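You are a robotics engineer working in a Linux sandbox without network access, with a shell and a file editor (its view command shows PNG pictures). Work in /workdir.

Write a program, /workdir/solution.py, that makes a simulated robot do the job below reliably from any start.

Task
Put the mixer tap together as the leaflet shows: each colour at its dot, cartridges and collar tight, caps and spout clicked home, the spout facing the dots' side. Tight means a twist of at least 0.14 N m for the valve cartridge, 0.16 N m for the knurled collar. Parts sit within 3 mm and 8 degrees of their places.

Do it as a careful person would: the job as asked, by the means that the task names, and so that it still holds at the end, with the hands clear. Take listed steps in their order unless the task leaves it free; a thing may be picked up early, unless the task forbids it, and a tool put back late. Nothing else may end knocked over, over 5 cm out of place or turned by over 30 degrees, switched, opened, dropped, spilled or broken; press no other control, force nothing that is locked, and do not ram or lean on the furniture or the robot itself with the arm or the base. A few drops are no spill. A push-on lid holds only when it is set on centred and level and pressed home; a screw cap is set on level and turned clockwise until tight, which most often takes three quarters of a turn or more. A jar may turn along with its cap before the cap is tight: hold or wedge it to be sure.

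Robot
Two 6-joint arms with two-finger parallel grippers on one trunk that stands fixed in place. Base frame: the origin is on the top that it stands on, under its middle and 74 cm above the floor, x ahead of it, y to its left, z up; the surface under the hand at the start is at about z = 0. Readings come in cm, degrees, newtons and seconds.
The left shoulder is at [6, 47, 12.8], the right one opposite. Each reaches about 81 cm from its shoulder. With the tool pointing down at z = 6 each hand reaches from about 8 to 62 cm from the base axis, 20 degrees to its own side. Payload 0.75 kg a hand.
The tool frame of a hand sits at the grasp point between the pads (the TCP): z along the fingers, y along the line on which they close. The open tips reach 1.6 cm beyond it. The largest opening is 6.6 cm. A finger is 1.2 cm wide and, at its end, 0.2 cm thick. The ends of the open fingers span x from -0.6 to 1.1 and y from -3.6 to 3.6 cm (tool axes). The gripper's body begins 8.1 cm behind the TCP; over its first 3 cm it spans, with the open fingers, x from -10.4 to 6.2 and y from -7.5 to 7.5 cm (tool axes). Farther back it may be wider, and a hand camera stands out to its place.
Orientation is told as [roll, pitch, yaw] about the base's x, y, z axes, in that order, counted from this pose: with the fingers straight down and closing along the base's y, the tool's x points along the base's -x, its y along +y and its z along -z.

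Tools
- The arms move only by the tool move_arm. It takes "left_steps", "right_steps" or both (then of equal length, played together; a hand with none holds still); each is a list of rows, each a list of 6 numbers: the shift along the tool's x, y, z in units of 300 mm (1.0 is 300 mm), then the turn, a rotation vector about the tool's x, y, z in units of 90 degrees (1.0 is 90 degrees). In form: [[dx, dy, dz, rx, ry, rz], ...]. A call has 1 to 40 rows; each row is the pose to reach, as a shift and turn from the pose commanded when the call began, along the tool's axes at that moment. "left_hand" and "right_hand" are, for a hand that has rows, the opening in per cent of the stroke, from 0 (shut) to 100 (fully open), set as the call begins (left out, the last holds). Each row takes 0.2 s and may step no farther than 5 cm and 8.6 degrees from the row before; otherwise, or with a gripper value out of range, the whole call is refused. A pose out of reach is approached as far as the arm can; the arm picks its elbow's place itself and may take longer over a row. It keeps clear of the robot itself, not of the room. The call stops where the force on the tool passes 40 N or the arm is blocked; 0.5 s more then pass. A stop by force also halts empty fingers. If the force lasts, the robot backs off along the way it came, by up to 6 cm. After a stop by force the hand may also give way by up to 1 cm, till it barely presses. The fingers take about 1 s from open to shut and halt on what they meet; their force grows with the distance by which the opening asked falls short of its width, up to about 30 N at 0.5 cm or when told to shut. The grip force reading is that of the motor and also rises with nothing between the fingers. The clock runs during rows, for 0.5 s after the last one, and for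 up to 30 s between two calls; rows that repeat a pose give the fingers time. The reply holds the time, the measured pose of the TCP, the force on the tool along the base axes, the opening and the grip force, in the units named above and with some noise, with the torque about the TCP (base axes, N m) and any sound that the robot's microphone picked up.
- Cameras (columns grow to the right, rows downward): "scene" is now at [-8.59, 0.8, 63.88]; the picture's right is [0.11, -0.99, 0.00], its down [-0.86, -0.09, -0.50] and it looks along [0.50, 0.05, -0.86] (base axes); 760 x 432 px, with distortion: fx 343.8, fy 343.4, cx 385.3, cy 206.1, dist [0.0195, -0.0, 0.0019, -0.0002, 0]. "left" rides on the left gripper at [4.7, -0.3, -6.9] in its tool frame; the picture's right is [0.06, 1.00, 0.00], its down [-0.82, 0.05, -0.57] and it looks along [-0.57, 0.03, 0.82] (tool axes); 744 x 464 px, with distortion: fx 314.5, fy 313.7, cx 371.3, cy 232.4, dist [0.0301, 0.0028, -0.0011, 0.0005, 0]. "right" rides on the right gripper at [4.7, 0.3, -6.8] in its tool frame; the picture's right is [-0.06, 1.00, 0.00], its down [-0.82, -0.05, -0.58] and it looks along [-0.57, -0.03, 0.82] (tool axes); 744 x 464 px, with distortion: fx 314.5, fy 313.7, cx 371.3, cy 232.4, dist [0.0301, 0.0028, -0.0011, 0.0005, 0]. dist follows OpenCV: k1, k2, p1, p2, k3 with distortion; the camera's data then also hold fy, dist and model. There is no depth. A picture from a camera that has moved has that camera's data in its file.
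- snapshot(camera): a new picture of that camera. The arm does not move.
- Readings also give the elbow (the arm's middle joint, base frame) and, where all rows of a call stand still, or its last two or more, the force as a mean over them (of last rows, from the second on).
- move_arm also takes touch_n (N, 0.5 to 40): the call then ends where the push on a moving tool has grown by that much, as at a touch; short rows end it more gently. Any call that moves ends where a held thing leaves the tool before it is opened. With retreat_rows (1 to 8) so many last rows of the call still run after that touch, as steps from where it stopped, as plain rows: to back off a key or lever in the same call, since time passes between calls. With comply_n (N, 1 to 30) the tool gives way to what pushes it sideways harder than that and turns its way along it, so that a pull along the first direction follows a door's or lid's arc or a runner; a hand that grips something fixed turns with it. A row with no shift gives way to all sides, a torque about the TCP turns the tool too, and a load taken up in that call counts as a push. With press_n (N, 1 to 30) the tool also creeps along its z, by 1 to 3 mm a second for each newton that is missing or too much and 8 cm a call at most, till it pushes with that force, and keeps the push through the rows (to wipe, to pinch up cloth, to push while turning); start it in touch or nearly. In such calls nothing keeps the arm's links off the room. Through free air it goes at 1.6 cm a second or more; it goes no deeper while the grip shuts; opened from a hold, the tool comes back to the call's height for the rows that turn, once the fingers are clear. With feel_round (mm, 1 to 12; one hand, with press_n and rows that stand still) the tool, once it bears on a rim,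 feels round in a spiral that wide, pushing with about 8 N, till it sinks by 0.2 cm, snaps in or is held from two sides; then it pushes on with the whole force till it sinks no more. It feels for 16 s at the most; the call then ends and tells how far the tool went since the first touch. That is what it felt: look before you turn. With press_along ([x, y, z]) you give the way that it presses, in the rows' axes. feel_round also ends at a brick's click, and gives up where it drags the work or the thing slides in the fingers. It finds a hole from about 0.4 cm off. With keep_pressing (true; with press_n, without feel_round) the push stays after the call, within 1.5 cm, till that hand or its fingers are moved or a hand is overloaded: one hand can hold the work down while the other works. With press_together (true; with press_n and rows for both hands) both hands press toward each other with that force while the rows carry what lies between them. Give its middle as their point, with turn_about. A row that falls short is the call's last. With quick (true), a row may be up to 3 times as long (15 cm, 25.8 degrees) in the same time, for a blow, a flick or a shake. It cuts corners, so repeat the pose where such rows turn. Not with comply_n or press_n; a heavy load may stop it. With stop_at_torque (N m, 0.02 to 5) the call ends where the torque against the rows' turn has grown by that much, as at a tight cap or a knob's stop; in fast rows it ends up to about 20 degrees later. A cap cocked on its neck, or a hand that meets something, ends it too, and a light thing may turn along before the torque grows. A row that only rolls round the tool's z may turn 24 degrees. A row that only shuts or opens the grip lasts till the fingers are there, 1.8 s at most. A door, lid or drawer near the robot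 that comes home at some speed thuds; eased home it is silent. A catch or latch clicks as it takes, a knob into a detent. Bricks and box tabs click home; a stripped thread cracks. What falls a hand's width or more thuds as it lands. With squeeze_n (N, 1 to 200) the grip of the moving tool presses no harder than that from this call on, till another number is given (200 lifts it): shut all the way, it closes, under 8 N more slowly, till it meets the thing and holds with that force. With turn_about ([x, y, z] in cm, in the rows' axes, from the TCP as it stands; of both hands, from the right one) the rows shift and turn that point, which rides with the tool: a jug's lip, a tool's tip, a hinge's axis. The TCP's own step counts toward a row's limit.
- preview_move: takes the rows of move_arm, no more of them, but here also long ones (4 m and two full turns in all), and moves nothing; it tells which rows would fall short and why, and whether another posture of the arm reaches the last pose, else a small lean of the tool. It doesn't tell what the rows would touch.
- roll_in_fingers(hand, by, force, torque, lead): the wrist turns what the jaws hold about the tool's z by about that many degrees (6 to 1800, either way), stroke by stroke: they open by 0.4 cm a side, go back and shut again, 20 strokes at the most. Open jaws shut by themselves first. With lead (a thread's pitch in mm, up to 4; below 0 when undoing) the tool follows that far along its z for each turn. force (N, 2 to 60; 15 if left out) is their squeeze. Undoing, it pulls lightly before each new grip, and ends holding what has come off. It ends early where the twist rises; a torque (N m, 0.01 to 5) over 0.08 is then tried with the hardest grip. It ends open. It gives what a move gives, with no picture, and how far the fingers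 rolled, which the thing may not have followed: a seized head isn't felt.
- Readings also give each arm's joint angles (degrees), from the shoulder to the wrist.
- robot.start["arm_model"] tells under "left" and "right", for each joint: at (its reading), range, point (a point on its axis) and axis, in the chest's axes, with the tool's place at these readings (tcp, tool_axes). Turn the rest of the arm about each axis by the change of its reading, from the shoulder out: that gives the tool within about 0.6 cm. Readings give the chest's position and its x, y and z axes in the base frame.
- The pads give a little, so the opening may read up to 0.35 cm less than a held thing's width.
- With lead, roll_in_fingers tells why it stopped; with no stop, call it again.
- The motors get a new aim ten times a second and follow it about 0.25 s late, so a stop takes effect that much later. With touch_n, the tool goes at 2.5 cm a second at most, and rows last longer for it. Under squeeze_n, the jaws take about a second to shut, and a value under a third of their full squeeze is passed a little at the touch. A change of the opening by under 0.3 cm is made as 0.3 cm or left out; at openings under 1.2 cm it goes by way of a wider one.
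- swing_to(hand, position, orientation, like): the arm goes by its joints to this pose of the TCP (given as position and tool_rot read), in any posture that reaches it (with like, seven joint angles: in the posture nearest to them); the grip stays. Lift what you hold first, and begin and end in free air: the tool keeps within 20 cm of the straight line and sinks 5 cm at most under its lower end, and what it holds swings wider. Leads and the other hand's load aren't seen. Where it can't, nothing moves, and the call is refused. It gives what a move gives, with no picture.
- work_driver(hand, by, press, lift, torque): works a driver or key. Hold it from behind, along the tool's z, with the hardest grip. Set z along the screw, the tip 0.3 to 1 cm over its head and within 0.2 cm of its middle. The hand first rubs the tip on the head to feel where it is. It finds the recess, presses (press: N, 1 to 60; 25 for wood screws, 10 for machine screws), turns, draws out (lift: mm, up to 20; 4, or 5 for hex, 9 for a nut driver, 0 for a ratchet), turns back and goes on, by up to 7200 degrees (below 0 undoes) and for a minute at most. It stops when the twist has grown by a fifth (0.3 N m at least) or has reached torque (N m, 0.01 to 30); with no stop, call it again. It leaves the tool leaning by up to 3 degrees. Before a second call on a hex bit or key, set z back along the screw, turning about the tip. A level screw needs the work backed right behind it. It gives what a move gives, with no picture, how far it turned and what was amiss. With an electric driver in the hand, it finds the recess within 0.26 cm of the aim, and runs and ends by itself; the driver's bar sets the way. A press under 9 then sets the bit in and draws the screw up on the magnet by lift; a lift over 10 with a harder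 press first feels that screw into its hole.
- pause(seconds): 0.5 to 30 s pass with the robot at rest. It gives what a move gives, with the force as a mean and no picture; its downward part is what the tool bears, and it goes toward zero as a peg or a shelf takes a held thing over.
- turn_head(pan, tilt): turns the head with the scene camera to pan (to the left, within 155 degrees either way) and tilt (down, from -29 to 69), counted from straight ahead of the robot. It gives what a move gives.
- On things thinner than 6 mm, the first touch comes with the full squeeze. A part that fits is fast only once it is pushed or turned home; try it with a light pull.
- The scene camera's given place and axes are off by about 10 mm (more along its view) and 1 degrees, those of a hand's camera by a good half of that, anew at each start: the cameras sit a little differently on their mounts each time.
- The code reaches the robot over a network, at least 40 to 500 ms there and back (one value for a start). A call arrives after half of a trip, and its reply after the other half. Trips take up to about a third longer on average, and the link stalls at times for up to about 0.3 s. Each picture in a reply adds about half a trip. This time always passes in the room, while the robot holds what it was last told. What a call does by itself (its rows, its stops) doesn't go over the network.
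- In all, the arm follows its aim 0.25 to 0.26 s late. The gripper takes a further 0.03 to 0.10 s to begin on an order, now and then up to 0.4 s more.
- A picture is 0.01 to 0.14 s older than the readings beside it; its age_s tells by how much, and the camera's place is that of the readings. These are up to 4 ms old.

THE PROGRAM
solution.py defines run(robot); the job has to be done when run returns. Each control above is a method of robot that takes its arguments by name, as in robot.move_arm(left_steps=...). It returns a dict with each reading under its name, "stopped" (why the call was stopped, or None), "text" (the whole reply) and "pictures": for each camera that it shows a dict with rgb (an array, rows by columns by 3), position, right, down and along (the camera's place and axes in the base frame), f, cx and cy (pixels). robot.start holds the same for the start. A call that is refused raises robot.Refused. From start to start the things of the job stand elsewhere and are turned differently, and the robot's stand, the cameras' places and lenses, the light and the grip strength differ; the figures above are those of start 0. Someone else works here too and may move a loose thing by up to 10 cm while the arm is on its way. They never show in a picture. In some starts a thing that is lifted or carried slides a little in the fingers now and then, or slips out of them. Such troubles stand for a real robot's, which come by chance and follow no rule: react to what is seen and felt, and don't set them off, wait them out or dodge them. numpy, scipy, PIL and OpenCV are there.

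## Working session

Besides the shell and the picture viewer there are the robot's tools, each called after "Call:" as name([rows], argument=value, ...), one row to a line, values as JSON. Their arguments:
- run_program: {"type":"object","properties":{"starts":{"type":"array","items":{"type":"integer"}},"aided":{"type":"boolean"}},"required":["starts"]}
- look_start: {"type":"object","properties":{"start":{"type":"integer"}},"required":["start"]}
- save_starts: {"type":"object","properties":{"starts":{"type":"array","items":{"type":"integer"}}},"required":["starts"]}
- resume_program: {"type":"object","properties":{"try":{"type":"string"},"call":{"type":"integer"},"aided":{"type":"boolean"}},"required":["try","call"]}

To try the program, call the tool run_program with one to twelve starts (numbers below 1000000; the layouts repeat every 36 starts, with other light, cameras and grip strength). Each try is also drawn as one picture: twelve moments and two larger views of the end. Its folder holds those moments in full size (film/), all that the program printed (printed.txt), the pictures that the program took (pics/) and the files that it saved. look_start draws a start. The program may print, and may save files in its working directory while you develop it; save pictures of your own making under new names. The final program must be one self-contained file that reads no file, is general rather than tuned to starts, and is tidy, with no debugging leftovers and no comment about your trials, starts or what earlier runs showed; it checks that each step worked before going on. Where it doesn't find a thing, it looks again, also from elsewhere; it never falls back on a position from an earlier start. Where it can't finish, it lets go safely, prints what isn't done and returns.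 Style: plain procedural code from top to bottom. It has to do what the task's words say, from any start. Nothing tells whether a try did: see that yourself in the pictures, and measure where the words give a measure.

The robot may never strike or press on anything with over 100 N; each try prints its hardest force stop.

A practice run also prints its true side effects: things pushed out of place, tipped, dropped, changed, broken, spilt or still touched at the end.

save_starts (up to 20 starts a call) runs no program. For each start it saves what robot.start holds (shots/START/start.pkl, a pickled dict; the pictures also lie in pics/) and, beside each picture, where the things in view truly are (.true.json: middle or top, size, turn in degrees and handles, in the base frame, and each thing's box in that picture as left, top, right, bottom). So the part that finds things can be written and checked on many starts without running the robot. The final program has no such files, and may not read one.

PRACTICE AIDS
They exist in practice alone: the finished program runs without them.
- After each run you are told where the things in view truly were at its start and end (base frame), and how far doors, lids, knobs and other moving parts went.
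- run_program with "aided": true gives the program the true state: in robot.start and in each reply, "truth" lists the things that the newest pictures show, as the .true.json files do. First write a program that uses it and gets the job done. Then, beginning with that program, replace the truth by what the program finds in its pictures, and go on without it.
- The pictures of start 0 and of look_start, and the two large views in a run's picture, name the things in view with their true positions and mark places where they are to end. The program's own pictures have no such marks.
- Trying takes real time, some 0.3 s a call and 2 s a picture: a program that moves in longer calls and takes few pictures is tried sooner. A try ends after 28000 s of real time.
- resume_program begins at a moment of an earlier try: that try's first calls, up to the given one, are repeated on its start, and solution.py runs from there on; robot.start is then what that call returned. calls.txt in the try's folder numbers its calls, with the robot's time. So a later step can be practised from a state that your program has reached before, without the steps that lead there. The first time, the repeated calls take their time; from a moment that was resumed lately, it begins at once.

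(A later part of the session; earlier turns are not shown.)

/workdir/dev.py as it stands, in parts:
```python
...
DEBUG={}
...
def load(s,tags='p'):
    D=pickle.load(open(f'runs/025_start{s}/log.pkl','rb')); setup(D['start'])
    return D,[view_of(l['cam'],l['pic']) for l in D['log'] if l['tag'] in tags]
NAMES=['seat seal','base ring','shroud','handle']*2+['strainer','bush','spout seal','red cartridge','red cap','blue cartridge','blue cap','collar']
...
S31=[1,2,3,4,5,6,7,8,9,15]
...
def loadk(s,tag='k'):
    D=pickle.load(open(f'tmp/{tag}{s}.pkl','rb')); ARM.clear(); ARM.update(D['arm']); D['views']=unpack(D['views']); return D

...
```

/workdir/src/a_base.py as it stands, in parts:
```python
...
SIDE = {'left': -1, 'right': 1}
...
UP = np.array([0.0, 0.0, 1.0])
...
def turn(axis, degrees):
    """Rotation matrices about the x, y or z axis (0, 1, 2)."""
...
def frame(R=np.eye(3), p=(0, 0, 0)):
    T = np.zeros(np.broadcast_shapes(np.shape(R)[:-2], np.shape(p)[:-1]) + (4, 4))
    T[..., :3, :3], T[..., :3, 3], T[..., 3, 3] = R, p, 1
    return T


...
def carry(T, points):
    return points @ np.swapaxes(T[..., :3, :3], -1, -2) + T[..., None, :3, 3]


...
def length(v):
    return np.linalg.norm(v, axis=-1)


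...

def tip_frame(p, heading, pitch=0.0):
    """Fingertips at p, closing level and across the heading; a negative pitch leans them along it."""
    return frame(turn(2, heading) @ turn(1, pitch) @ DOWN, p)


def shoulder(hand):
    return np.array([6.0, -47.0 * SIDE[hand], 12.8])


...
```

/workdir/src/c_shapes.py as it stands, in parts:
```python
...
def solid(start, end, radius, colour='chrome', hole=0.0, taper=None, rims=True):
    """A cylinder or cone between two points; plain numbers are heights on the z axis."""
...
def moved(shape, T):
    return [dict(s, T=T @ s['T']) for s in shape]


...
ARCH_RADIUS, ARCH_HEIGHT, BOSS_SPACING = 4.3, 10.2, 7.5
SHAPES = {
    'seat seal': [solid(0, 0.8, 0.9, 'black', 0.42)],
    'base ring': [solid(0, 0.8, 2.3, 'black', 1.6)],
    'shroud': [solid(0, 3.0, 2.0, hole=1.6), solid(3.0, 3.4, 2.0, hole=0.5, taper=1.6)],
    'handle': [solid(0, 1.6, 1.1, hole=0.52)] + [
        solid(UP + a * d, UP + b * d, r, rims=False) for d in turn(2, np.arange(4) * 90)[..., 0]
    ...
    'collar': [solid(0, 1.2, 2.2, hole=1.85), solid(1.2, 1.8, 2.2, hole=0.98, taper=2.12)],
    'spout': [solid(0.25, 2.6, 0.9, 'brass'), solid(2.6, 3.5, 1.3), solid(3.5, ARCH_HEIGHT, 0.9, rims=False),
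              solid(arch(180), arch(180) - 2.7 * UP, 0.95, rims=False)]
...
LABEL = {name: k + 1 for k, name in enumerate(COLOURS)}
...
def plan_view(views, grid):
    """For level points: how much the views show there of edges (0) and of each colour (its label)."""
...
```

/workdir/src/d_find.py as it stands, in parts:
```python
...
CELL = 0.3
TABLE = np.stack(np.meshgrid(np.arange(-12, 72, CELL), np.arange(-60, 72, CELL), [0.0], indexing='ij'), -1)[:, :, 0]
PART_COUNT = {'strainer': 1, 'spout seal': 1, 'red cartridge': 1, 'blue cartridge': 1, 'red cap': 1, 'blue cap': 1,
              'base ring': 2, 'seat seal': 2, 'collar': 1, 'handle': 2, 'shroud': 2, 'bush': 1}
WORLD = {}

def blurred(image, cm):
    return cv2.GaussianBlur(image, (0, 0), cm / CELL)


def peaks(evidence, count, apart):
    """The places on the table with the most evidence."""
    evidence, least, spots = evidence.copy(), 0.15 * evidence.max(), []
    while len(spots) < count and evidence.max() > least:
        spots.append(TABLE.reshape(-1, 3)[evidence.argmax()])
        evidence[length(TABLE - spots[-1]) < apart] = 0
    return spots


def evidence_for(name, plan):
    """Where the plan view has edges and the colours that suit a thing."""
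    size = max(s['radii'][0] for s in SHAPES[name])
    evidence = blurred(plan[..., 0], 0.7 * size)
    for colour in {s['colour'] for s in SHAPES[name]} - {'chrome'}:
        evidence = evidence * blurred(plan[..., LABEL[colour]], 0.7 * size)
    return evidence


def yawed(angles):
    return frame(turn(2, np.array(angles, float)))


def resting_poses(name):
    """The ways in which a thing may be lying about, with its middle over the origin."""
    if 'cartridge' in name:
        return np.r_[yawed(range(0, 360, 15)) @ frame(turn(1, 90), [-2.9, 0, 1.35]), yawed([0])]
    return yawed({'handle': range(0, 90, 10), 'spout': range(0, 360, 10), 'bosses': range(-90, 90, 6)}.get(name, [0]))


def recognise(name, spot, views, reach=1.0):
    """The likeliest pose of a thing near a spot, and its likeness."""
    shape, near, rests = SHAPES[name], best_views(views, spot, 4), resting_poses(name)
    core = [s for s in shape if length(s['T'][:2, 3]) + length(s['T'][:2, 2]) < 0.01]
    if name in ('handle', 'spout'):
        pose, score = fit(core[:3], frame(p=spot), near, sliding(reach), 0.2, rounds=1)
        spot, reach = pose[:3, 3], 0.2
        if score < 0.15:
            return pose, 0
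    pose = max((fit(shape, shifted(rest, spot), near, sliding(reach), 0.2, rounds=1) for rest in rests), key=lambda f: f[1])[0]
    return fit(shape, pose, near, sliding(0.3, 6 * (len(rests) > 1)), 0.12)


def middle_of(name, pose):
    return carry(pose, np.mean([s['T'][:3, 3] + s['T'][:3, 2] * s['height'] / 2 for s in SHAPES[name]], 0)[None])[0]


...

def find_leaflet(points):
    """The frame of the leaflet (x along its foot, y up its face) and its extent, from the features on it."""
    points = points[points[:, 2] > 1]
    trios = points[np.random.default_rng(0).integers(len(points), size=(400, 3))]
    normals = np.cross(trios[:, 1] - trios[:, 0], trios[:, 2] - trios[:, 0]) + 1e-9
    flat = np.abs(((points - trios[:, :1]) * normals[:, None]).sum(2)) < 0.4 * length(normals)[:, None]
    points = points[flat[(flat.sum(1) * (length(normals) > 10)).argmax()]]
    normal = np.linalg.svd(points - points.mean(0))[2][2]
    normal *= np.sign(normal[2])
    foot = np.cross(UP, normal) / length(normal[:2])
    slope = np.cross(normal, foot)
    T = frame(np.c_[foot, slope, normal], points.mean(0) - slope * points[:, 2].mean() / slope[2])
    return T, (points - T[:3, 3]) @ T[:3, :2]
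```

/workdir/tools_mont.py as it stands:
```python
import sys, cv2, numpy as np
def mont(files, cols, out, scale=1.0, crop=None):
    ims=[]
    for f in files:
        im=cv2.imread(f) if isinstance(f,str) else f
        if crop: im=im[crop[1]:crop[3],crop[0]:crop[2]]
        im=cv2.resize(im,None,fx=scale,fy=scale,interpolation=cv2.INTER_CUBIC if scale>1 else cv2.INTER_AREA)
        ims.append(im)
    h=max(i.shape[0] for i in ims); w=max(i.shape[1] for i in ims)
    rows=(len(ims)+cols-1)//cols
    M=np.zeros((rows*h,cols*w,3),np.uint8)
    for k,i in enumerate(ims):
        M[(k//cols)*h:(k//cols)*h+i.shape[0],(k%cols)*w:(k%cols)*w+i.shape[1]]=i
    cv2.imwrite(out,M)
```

View /workdir/tmp/m.png

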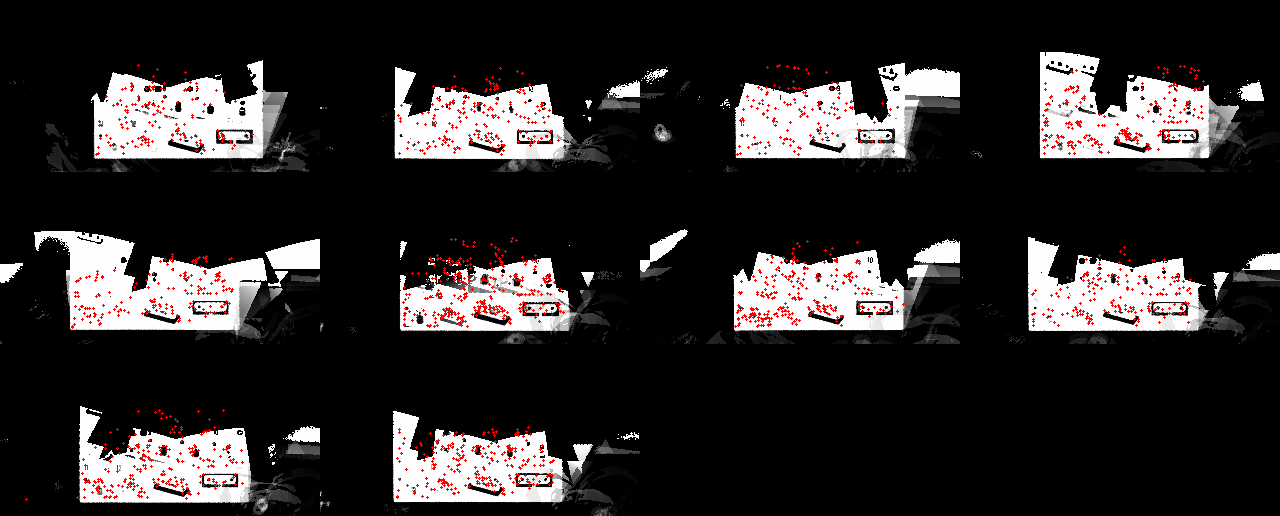

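```bash
cd /workdir && python3 - <<'EOF'
s=open('/workdir/src/d_find.py').read()
s=s[:s.index('def find_leaflet')]
s+='''def find_leaflet(points):
    """The leaflet's frame (x along its foot from its middle, y up its face) and half its width, from the features on it."""
    points = points[points[:, 2] > 1]
    trios = points[np.random.default_rng(0).integers(len(points), size=(400, 3))]
    normals = np.cross(trios[:, 1] - trios[:, 0], trios[:, 2] - trios[:, 0])
    flat = np.abs(((points - trios[:, :1]) * normals[:, None]).sum(2)) < 0.4 * length(normals)[:, None]
    points = points[flat[flat.sum(1).argmax()]]
    normal = np.linalg.svd(points - points.mean(0))[2][2]
    normal *= np.sign(normal[2])
    foot = np.cross(UP, normal) / length(normal[:2])
    slope = np.cross(normal, foot)
    ends = np.percentile((points - points.mean(0)) @ foot, [1.5, 98.5])
    origin = points.mean(0) + foot * ends.mean() - slope * points[:, 2].mean() / slope[2]
    WORLD['leaflet'] = frame(np.c_[foot, slope, normal], origin), np.ptp(ends) / 2 + 3.5


def within(T, low, high):
    """The cells of the table within a rectangle that lies along the x axis of T."""
    offset = (TABLE - T[:3, 3]) @ turn(2, heading_of(T))[:, :2]
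    return ((offset > low) & (offset < high)).all(-1)


def open_table():
    """The cells of the table where loose things can lie."""
    T, half = WORLD['leaflet']
    cells = ~within(T, [2 - half, 0], [half - 2, 40]) & (length(TABLE) > 6)
    for hand in SIDE:
        cells &= length((TABLE - shoulder(hand))[..., :2]) > 11
    return cells & ~within(WORLD['tap'], *BOARD[:, :2]) if 'tap' in WORLD else cells


def find_tap(views):
    """The tap's frame, with the dots toward -x, and the side of each colour."""
    brass = blurred(plan_view(views, TABLE + 5.5 * UP)[..., LABEL['brass']] * open_table(), 1.2)
    tap, score = max((recognise('bosses', spot, views, 1.6) for spot in peaks(brass, 7, 4)), key=lambda f: f[1])
    for pose in tap @ yawed([0, 180]):
        dots = carry(pose, np.array([[[-4 + dx, y, 2.4] for dx in (-0.4, 0, 0.4)] for y in (-BOSS_SPACING, BOSS_SPACING)]))
        shares = plan_view(views, dots).mean(1)[:, [LABEL['red'], LABEL['blue']]]
        red = int(shares[1, 0] + shares[0, 1] > shares[0, 0] + shares[1, 1])
        if score > 0.15 and min(shares[red, 0], shares[1 - red, 1]) > 0.15:
            WORLD.update(tap=pose, bosses={'red': (2 * red - 1) * BOSS_SPACING, 'blue': (1 - 2 * red) * BOSS_SPACING, 'middle': 0})
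    DEBUG['tap'] = score, shares  # DEBUG


def footprint(name, pose, margin):
    """The cells of the table under and round a thing."""
    cells = np.zeros(TABLE.shape[:2], bool)
    for s in moved(SHAPES[name], pose):
        for point in carry(s['T'], np.linspace(0, s['height'], 3)[:, None] * UP):
            cells |= length((TABLE - point)[..., :2]) < s['radii'][0] + margin
    return cells


def find_things(views, names, known=(), area=True):
    """Search the table for things of these names, apart from the known ones. Returns those that were found."""
    plan, cells = plan_view(views, TABLE + UP), open_table() & area
    found, tries = list(known), []
    for thing in known:
        cells &= ~footprint(thing['name'], thing['pose'], 0.3)
    for name in dict.fromkeys(names):
        plain = all(s['colour'] in ('chrome', 'white', 'black') for s in SHAPES[name]) or name == 'spout'
        spots = peaks(evidence_for(name, plan) * cells, 50 if plain else 4, 2)
        tries += [(*recognise(name, spot, views, 1.8), name) for spot in spots]
    DEBUG['tries'] = tries  # DEBUG
    for pose, score, name in sorted(tries, key=lambda t: -t[1] / TYPICAL_LIKENESS[t[2]]):
        wanted = sum(thing['name'] == name for thing in found[len(known):]) < names.count(name)
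        apart = all(length((middle_of(name, pose) - middle_of(thing['name'], thing['pose']))[:2]) > 2.2 for thing in found)
        if wanted and apart and score > 0.45 * TYPICAL_LIKENESS[name]:
            found.append({'name': name, 'pose': pose})
    return found[len(known):]
'''
s=s.replace("""PART_COUNT = {'strainer': 1, 'spout seal': 1, 'red cartridge': 1, 'blue cartridge': 1, 'red cap': 1, 'blue cap': 1,
              'base ring': 2, 'seat seal': 2, 'collar': 1, 'handle': 2, 'shroud': 2, 'bush': 1}
""","""BOARD = np.array([[-5.1, -12, 0], [4.2, 12, 2.4]])
TYPICAL_LIKENESS = {'strainer': 0.7, 'spout seal': 0.65, 'red cartridge': 0.35, 'blue cartridge': 0.35, 'red cap': 0.6,
                    'blue cap': 0.6, 'base ring': 0.5, 'seat seal': 0.65, 'collar': 0.58, 'handle': 0.42, 'shroud': 0.53,
                    'bush': 0.65, 'spout': 0.4}
""")
s=s.replace("""    for colour in {s['colour'] for s in SHAPES[name]} - {'chrome'}:""","""    for colour in {s['colour'] for s in SHAPES[name]} - {'chrome'}:""")
open('/workdir/src/d_find.py','w').write(s)
s=open('/workdir/src/a_base.py').read()
s=s.replace('''def tip_frame(''','''def heading_of(T):
    return np.degrees(np.arctan2(T[..., 1, 0], T[..., 0, 0]))


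def tip_frame(''')
open('/workdir/src/a_base.py','w').write(s)
s=open('/workdir/src/c_shapes.py').read()
s=s.replace("""'spout': [solid(0.25, 2.6, 0.9, 'brass'), solid(2.6, 3.5, 1.3), solid(3.5, ARCH_HEIGHT, 0.9, rims=False),""","""'spout': [solid(2.6, 3.5, 1.3), solid(3.5, ARCH_HEIGHT, 0.9, rims=False),""")
s=s.replace("""    'bosses':""","""    'spigot': [solid(0.25, 2.6, 0.9, 'brass'), solid(2.6, 3.5, 1.3)],
    'bosses':""")
open('/workdir/src/c_shapes.py','w').write(s)
EOF
sed -i 's/core\[:3\]/core/' src/d_find.py
cat > t2.py <<'EOF'
from dev import *
for s in S31[int(sys.argv[1])::2]:
    D=loadk(s,'l'); V=D['views']; WORLD.clear(); t=time.time()
    find_leaflet(D['P']); find_tap(V); t1=time.time()
    print(s,'tap',WORLD['tap'][:2,3],'%.1f'%heading_of(WORLD['tap']),WORLD['bosses']['red'],'%.2f'%DEBUG['tap'][0],'%.0fs'%(t1-t))
    first=find_things(V,[n for n in NAMES if n not in('shroud','handle','collar','bush')]); T1=DEBUG['tries']; t2=time.time()
    second=find_things(V,[n for n in NAMES if n in('shroud','handle','collar','bush')]+['spout'],first); T=T1+DEBUG['tries']
    F=first+second; out=[]
    for n in dict.fromkeys(NAMES+['spout']):
        C=np.array([t['centre'][:2] for m,t in zip(NAMES,D['truth']) if m==n]) if n!='spout' else np.array([f['pose'][:2,3] for f in F if f['name']==n]).reshape(-1,2)
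        d=lambda p:length(C-(middle_of(n,p) if n!='spout' else p[:3,3])[:2]).min() if len(C) else 99
        good=[sc for p,sc,m in T if m==n and d(p)<1.5]; bad=[sc for p,sc,m in T if m==n and d(p)>=2.2]
        ok=sum(d(f['pose'])<1.5 for f in F if f['name']==n)==max(NAMES.count(n),1)
        out.append('%s %.2f/%.2f%s'%(n[:2]+n[-3:],max(good+[0]),max(bad+[0]),'' if ok else ' MISSED'))
    print('   %.0f %.0fs'%(t2-t1,time.time()-t2),' '.join(out),[(f['pose'][:2,3]-WORLD['tap'][:2,3],round(heading_of(f['pose']))) for f in F if f['name']=='spout'])
    pickle.dump(dict(world=WORLD,things=F),open(f'tmp/w{s}.pkl','wb'))
EOF
export OMP_NUM_THREADS=1 OPENBLAS_NUM_THREADS=1; python3 t2.py 0 > tmp/o0.txt & python3 t2.py 1 > tmp/o1.txt; wait; cat tmp/o0.txt tmp/o1.txt
```

```text
1 tap [28.98 -1.78] 0.0 7.5 0.44 15s
   8 18s seeal 0.64/0.23 baing 0.00/0.29 MISSED shoud 0.57/0.30 hadle 0.49/0.33 stner 0.82/0.00 buush 0.60/0.32 speal 0.68/0.04 redge 0.48/0.00 recap 0.73/0.20 bldge 0.51/0.00 blcap 0.62/0.26 colar 0.00/0.49 MISSED spout 0.44/0.16 [(array([ 10.54, -22.23]), -90)]
3 tap [35.    3.32] 0.3 7.5 0.56 14s
   7 18s seeal 0.75/0.25 baing 0.00/0.22 MISSED shoud 0.57/0.36 hadle 0.50/0.28 stner 0.82/0.00 buush 0.84/0.24 speal 0.81/0.05 redge 0.51/0.00 recap 0.73/0.24 bldge 0.50/0.00 blcap 0.73/0.07 colar 0.64/0.59 spout 0.44/0.24 [(array([ 10.7 , -22.28]), -90)]
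5 tap [33.92 13.02] 0.0 7.5 0.48 15s
   8 17s seeal 0.74/0.29 baing 0.00/0.33 MISSED shoud 0.53/0.34 MISSED hadle 0.43/0.32 stner 0.78/0.00 buush 0.40/0.32 speal 0.52/0.08 redge 0.31/0.00 recap 0.74/0.17 bldge 0.39/0.00 blcap 0.67/0.09 colar 0.51/0.57 MISSED spout 0.39/0.24 [(array([ 10.6, -22.1]), -90)]
7 tap [29.06 -2.04] 0.1 7.5 0.53 16s
   8 14s seeal 0.74/0.23 baing 0.00/0.32 MISSED shoud 0.46/0.24 MISSED hadle 0.42/0.33 stner 0.71/0.00 buush 0.81/0.37 speal 0.77/0.12 redge 0.43/0.00 recap 0.64/0.11 bldge 0.35/0.00 blcap 0.68/0.13 colar 0.00/0.46 MISSED spout 0.43/0.24 [(array([ 10.54, -22.36]), -91)]
9 tap [34.88  2.58] -0.3 7.5 0.40 15s
   9 17s seeal 0.72/0.18 baing 0.57/0.21 shoud 0.00/0.26 MISSED hadle 0.54/0.31 stner 0.79/0.00 buush 0.46/0.36 speal 0.00/0.11 MISSED redge 0.43/0.00 recap 0.58/0.24 bldge 0.48/0.00 blcap 0.49/0.12 colar 0.68/0.40 spout 0.45/0.33 [(array([ 10.28, -22.44]), -90)]
2 tap [34.02  3.04] 0.1 7.5 0.55 16s
   7 15s seeal 0.74/0.31 baing 0.00/0.26 MISSED shoud 0.61/0.29 hadle 0.53/0.29 stner 0.77/0.00 buush 0.81/0.22 speal 0.70/0.07 redge 0.43/0.00 recap 0.59/0.23 bldge 0.52/0.00 blcap 0.64/0.06 colar 0.00/0.46 MISSED spout 0.41/0.32 [(array([ 10.68, -22.26]), -92)]
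4 tap [29.58 17.52] -1.0 7.5 0.40 14s
   7 17s seeal 0.68/0.21 baing 0.38/0.20 MISSED shoud 0.00/0.22 MISSED hadle 0.48/0.27 stner 0.71/0.00 buush 0.78/0.32 speal 0.74/0.08 redge 0.23/0.00 recap 0.53/0.14 bldge 0.36/0.00 blcap 0.39/0.10 colar 0.53/0.34 spout 0.43/0.38 [(array([ 10.14, -22.46]), -90)]
6 tap [34.96  2.42] -0.4 7.5 0.38 15s
   9 18s seeal 0.55/0.21 baing 0.00/0.16 MISSED shoud 0.54/0.30 hadle 0.48/0.32 stner 0.71/0.00 buush 0.65/0.22 speal 0.00/0.12 MISSED redge 0.38/0.07 recap 0.66/0.18 bldge 0.44/0.00 blcap 0.68/0.11 colar 0.63/0.48 spout 0.42/0.40 [(array([ 10.36, -22.46]), -91)]
8 tap [34.43  3.12] 0.0 7.5 0.53 16s
   7 21s seeal 0.68/0.34 baing 0.00/0.29 MISSED shoud 0.53/0.33 MISSED hadle 0.52/0.26 stner 0.75/0.00 buush 0.68/0.22 speal 0.78/0.09 redge 0.34/0.00 recap 0.70/0.07 bldge 0.49/0.00 blcap 0.61/0.14 colar 0.59/0.49 spout 0.46/0.24 [(array([ 10.51, -22.36]), -90)]
15 tap [34.32  2.9 ] 0.1 7.5 0.48 17s
   8 18s seeal 0.81/0.26 baing 0.00/0.37 MISSED shoud 0.00/0.33 MISSED hadle 0.46/0.26 stner 0.76/0.00 buush 0.00/0.33 MISSED speal 0.00/0.11 MISSED redge 0.46/0.00 recap 0.62/0.20 bldge 0.36/0.00 blcap 0.61/0.08 colar 0.73/0.45 spout 0.49/0.26 [(array([ 10.49, -22.3 ]), -90)]
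```

```bash
cd /workdir && cat > t3.py <<'EOF'
from dev import *
ims=[]
for s in (1,9,15,4):
    D=loadk(s,'l'); WORLD.update(pickle.load(open(f'tmp/w{s}.pkl','rb'))['world']); M=D['plan'].astype(np.float32); c=open_table()[...,None]*.7+.3
    pal=np.array([[0,0,0],[150,200,230],[40,60,110],[0,0,0],[255,255,255],[0,200,0],[0,140,255],[0,220,220],[0,0,255],[255,0,0]])
    ims+=[((M@pal)*c).astype(np.uint8)[::-1,::-1],(cv2.cvtColor((M[...,0]*400).clip(0,255).astype(np.uint8),8)*c).astype(np.uint8)[::-1,::-1]]
mont(ims,2,'tmp/m.png',1.4)
EOF
python3 t3.py
```

```text
(no output)
```

View /workdir/tmp/m.png

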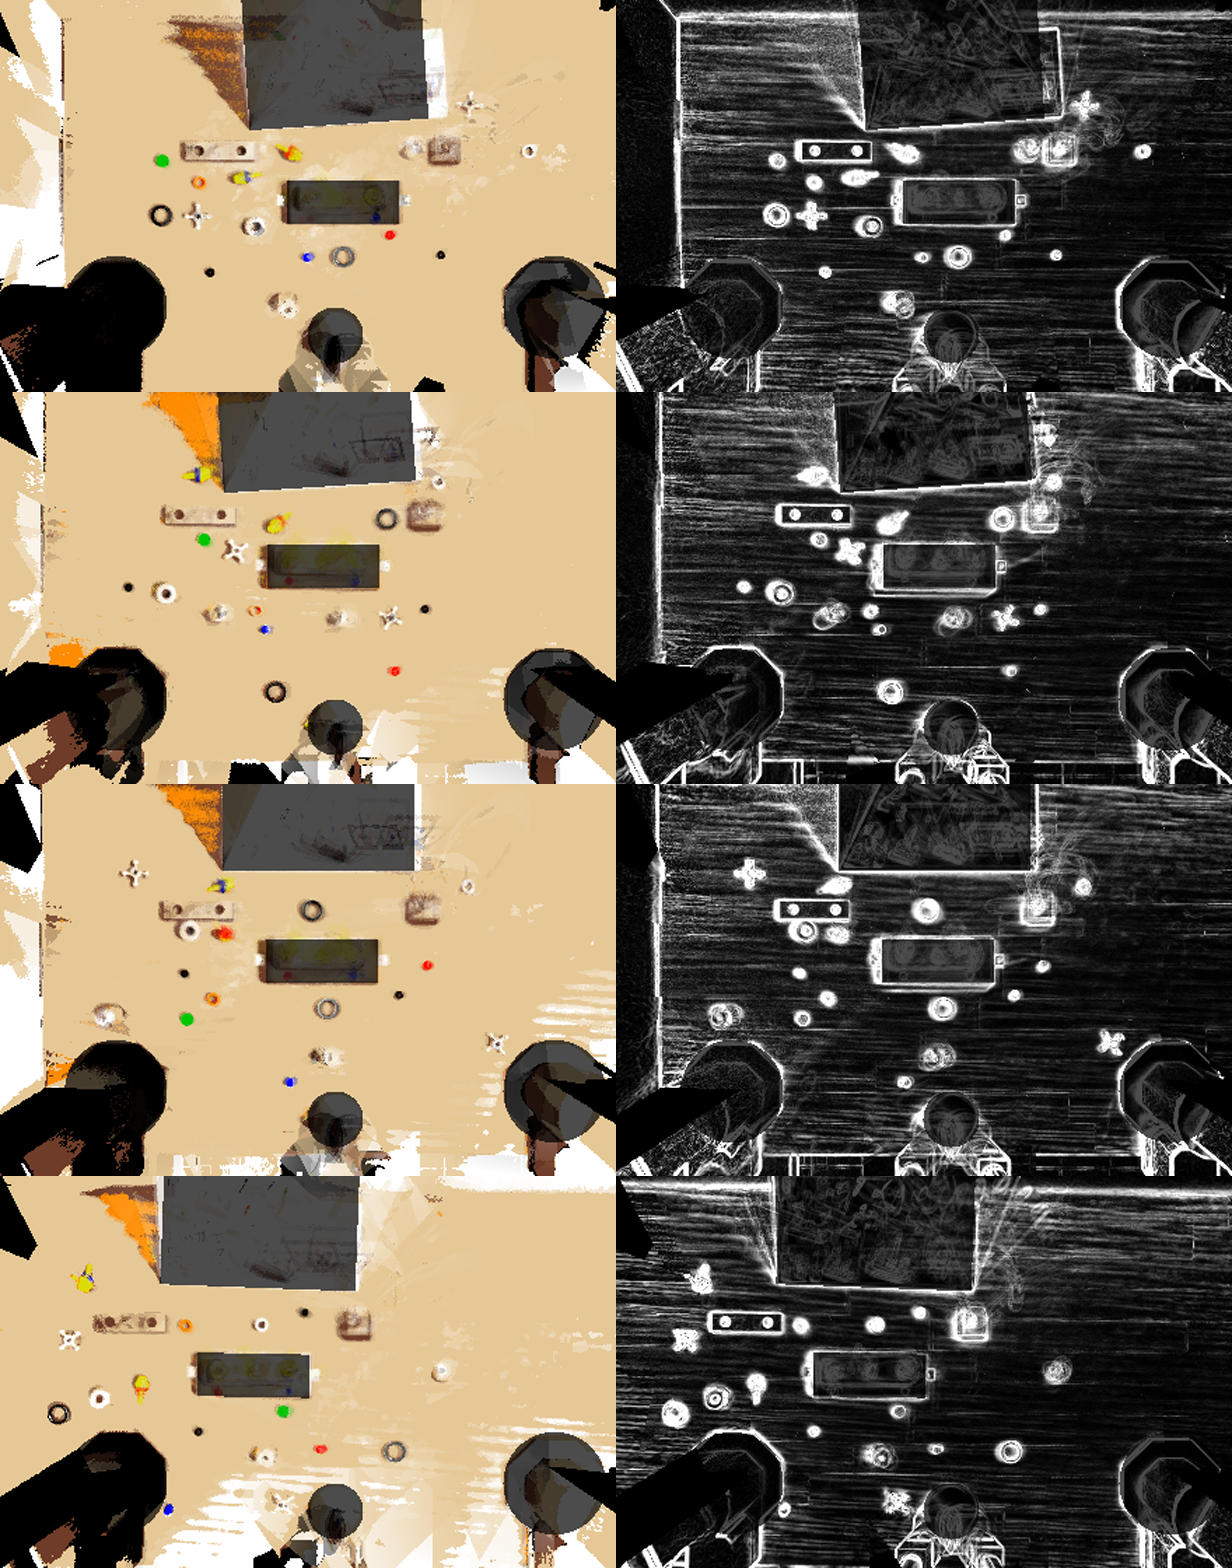

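```bash
cd /workdir && python3 - <<'EOF'
s=open('/workdir/src/d_find.py').read()
a=s.index('def evidence_for'); b=s.index('def yawed')
s=s[:a]+'''def evidence_for(name, plan):
    """Where the plan view has a patch of edges and of the colours that suit a thing."""
    size, evidence = 0.8 * max(s['radii'][0] for s in SHAPES[name]), 1
    for label in {LABEL.get(s['colour'], 0) for s in SHAPES[name]} | {0}:
        evidence = evidence * np.maximum(blurred(plan[..., label], size) - blurred(plan[..., label], size + 2), 0)
    return evidence


'''+s[b:]
s=s.replace("evidence.copy(), 0.15 * evidence.max(), []","evidence.copy(), 0.02 * evidence.max(), []")
s=s.replace("""    for hand in SIDE:
        cells &= length((TABLE - shoulder(hand))[..., :2]) > 11
""","""    for hand in SIDE:
        cells &= ~within(frame(p=shoulder(hand)), [-20, -8], [0, 30]) if hand == 'left' else ~within(frame(p=shoulder(hand)), [-20, -30], [0, 8])
        cells &= length((TABLE - shoulder(hand))[..., :2]) > 11.5
""").replace("np.arange(-12, 72, CELL)","np.arange(-6, 70, CELL)").replace("np.arange(-60, 72, CELL)","np.arange(-56, 70, CELL)")
s=s.replace("50 if plain else 4, 2)","40 if plain else 6, 2)")
open('/workdir/src/d_find.py','w').write(s)
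EOF
cat > t2.py <<'EOF'
from dev import *
for s in S31[int(sys.argv[1])::2]:
    D=loadk(s,'l'); V=D['views']; WORLD.clear(); WORLD.update(pickle.load(open(f'tmp/w{s}.pkl','rb'))['world']); t1=time.time()
    F=find_things(V,NAMES+['spout']); T=DEBUG['tries']; out=[]
    allc=np.array([t['centre'][:2] for t in D['truth'][:16]])
    for n in dict.fromkeys(NAMES+['spout']):
        C=np.array([t['centre'][:2] for m,t in zip(NAMES,D['truth']) if m==n]) if n!='spout' else WORLD['tap'][None,:2,3]+[10.5,-22.3]
        mid=lambda p:(middle_of(n,p) if n!='spout' else p[:3,3])[:2]
        d=lambda p:length(C-mid(p)).min()
        good=min([max([sc for p,sc,m in T if m==n and length(c-mid(p))<1.5]+[0]) for c in C]); bad=max([(sc,tuple(mid(p))) for p,sc,m in T if m==n and d(p)>=2.2]+[(0,(0,0))])
        rank=max([([k for k,(p,sc,m) in enumerate([t for t in T if t[2]==n]) if length(c-mid(p))<1.5]+[99])[0] for c in C])
        ok=sum(d(f['pose'])<1.5 for f in F if f['name']==n)==max(NAMES.count(n),1); e=length(allc-bad[1])
        if not ok or bad[0]>.7*good or rank>20: out.append('%s %.2f(#%d)/%.2f@%s%s'%(n[:2]+n[-3:],good,rank,bad[0],NAMES[e.argmin()][-4:] if e.min()<2.5 else (bad[1]-WORLD['tap'][:2,3]).round(),'' if ok else ' MISSED'))
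    print(s,'%.0fs'%(time.time()-t1),'; '.join(out))
    pickle.dump(dict(world=WORLD,things=F),open(f'tmp/w{s}.pkl','wb'))
EOF
export OMP_NUM_THREADS=1 OPENBLAS_NUM_THREADS=1; python3 t2.py 0 > tmp/o0.txt & python3 t2.py 1 > tmp/o1.txt; wait; cat tmp/o0.txt tmp/o1.txt
```

```text
1 30s hadle 0.37(#14)/0.27@seal; redge 0.43(#0)/0.39@idge; colar 0.61(#9)/0.52@ring; spout 0.44(#34)/0.18@seal
3 21s shoud 0.51(#10)/0.36@ring; redge 0.51(#0)/0.39@idge; colar 0.64(#4)/0.59@ring; spout 0.00(#99)/0.19@[-4. 11.] MISSED
5 19s buush 0.52(#0)/0.36@llar; colar 0.51(#11)/0.49@ring; spout 0.38(#39)/0.23@[22. 20.]
7 20s shoud 0.46(#32)/0.29@llar; hadle 0.40(#12)/0.28@bush; colar 0.58(#3)/0.46@ring; spout 0.00(#99)/0.22@[-4. 11.] MISSED
9 21s redge 0.43(#0)/0.38@idge; spout 0.00(#99)/0.18@roud MISSED
2 29s shoud 0.56(#31)/0.29@ring; colar 0.64(#5)/0.48@ring; spout 0.00(#99)/0.32@[21. 20.] MISSED
4 20s hadle 0.29(#13)/0.27@bush; colar 0.53(#12)/0.41@ring; spout 0.43(#33)/0.28@[22. 18.]
6 21s shoud 0.53(#35)/0.30@llar; redge 0.44(#0)/0.36@idge; colar 0.63(#5)/0.48@ring; spout 0.00(#99)/0.23@[18. 20.] MISSED
8 21s redge 0.34(#0)/0.36@idge; colar 0.63(#2)/0.49@ring; spout 0.00(#99)/0.19@llar MISSED
15 23s shoud 0.51(#22)/0.33@llar; buush 0.39(#3)/0.33@llar; spout 0.49(#32)/0.23@idge
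```

```bash
cd /workdir; ls; ls src exp tmp | head -120; wc -l src/*; cat src/a_base.py
```

```text
ba.py
dev.py
exp
fing.py
fing2.py
fr.py
geo.py
kin.py
lm.py
meas.py
mkcal.py
pics
runs
shots
show_ba.py
showlog.py
solution.py
src
start0
t1.py
t2.py
t3.py
t4.py
tmp
tools_mont.py
exp:
cal0.py
dbg.py
e3.py
e4.py
e5.py
e6.py
e7.py
e8.py
lib.py
m1.py
m10.py
m11.py
m12.py
m13.py
m14.py
m2.py
m3.py
m4.py
m5.py
m6.py
m7.py
m8.py
m9.py
mv.py
x.py

src:
a_base.py
b_calib.py
c_shapes.py
d_find.py
e_move.py
f_job.py

tmp:
c0.pkl
c10.pkl
c13.pkl
c16.pkl
fing.pkl
k1.pkl
k15.pkl
k2.pkl
k3.pkl
k4.pkl
k5.pkl
k6.pkl
k7.pkl
k8.pkl
k9.pkl
l1.pkl
l15.pkl
l2.pkl
l3.pkl
l4.pkl
l5.pkl
l6.pkl
l7.pkl
l8.pkl
l9.pkl
m.png
m2.png
m3.png
mem.txt
o0.txt
o1.txt
w1.pkl
w15.pkl
w2.pkl
w3.pkl
w4.pkl
w5.pkl
w6.pkl
w7.pkl
w8.pkl
w9.pkl
  118 src/a_base.py
  182 src/b_calib.py
  179 src/c_shapes.py
  148 src/d_find.py
   83 src/e_move.py
   30 src/f_job.py
  740 total
import cv2
import numpy as np
from scipy.optimize import least_squares
from scipy.sparse import coo_matrix
from scipy.sparse.csgraph import connected_components
from scipy.spatial import cKDTree
from scipy.spatial.transform import Rotation

# ---------------------------------------------------------------- arm geometry (cm, degrees)

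SIDE = {'left': -1, 'right': 1}
UPPER_ARM, FOREARM, HAND_LENGTH, ELBOW_BEND = 30.585, 30.0, 19.97, 11.23
JOINT_LOW = np.array([-60, -100, 24, -150, 12, -170])
JOINT_HIGH = np.array([74.5, 67, 168, 150, 122, 170])
FULL_OPENING = 6.6
DOWN = np.diag([-1.0, 1.0, -1.0])
UP = np.array([0.0, 0.0, 1.0])
ARM = {}


def turn(axis, degrees):
    """Rotation matrices about the x, y or z axis (0, 1, 2)."""
    angle = np.radians(degrees)
    i, j = (axis + 1) % 3, (axis + 2) % 3
    R = np.zeros(np.shape(angle) + (3, 3))
    R[..., axis, axis] = 1
    R[..., i, i] = R[..., j, j] = np.cos(angle)
    R[..., j, i] = np.sin(angle)
    R[..., i, j] = -np.sin(angle)
    return R


def frame(R=np.eye(3), p=(0, 0, 0)):
    T = np.zeros(np.broadcast_shapes(np.shape(R)[:-2], np.shape(p)[:-1]) + (4, 4))
    T[..., :3, :3], T[..., :3, 3], T[..., 3, 3] = R, p, 1
    return T


def twist(v):
    """The frame given by a shift and a rotation vector."""
    return frame(Rotation.from_rotvec(v[3:6], degrees=True).as_matrix(), v[:3])


def rotvec(R):
    return Rotation.from_matrix(R[..., :3, :3]).as_rotvec(degrees=True)


def carry(T, points):
    return points @ np.swapaxes(T[..., :3, :3], -1, -2) + T[..., None, :3, 3]


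def shifted(T, shift):
    return frame(p=shift) @ T


def length(v):
    return np.linalg.norm(v, axis=-1)


def wrap(degrees, period=360):
    return (degrees + period / 2) % period - period / 2


def heading_of(T):
    return np.degrees(np.arctan2(T[..., 1, 0], T[..., 0, 0]))


def tip_frame(p, heading, pitch=0.0):
    """Fingertips at p, closing level and across the heading; a negative pitch leans them along it."""
    return frame(turn(2, heading) @ turn(1, pitch) @ DOWN, p)


def shoulder(hand):
    return np.array([6.0, -47.0 * SIDE[hand], 12.8])


def forward(hand, q):
    """Tool frame and elbow for the joint angles q."""
    s = SIDE[hand]
    plane = turn(2, s * q[..., 0])
    fore = plane @ turn(1, q[..., 1] + q[..., 2])
    R = fore @ turn(2, s * q[..., 3]) @ turn(1, q[..., 4]) @ turn(2, s * q[..., 5])
    elbow = shoulder(hand) + UPPER_ARM * (plane @ turn(1, q[..., 1] + ELBOW_BEND))[..., 2]
    return frame(R, elbow + FOREARM * fore[..., 2] + HAND_LENGTH * R[..., 2]), elbow


def inverse(hand, T):
    """Joint angles for tool frames, elbow up; what lies beyond reach gets a stretched elbow."""
    s = SIDE[hand]
    wrist = T[..., :3, 3] - HAND_LENGTH * T[..., :3, 2] - shoulder(hand)
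    heading = np.degrees(np.arctan2(wrist[..., 1], wrist[..., 0]))
    bend = np.arccos(np.clip((length(wrist) ** 2 - UPPER_ARM ** 2 - FOREARM ** 2) / (2 * UPPER_ARM * FOREARM), -1, 1))
    lean = np.degrees(np.arctan2(length(wrist[..., :2]), wrist[..., 2])
                      - np.arctan2(FOREARM * np.sin(bend), UPPER_ARM + FOREARM * np.cos(bend)))
    bend = np.degrees(bend)
    M = np.swapaxes(turn(2, heading) @ turn(1, lean + bend), -1, -2) @ T[..., :3, :3]
    return np.stack([s * heading, lean - ELBOW_BEND, bend + ELBOW_BEND,
                     s * np.degrees(np.arctan2(M[..., 1, 2], M[..., 0, 2])),
                     np.degrees(np.arccos(np.clip(M[..., 2, 2], -1, 1))),
                     s * np.degrees(np.arctan2(M[..., 2, 1], -M[..., 2, 0]))], -1)


def flange(hand, q):
    """Where the tool truly is for the joint readings q."""
    return ARM[hand]['base'] @ forward(hand, q + ARM[hand]['offset'])[0]


def tips(hand, q=None):
    return flange(hand, ARM[hand]['q'] if q is None else q) @ ARM[hand]['tips']


def joints_for(hand, T):
    arm = ARM[hand]
    return inverse(hand, np.linalg.inv(arm['base']) @ T @ np.linalg.inv(arm['tips'])) - arm['offset']


def in_range(q, spare=0.0):
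    return ((q > JOINT_LOW + spare) & (q < JOINT_HIGH - spare)).all(-1)
```

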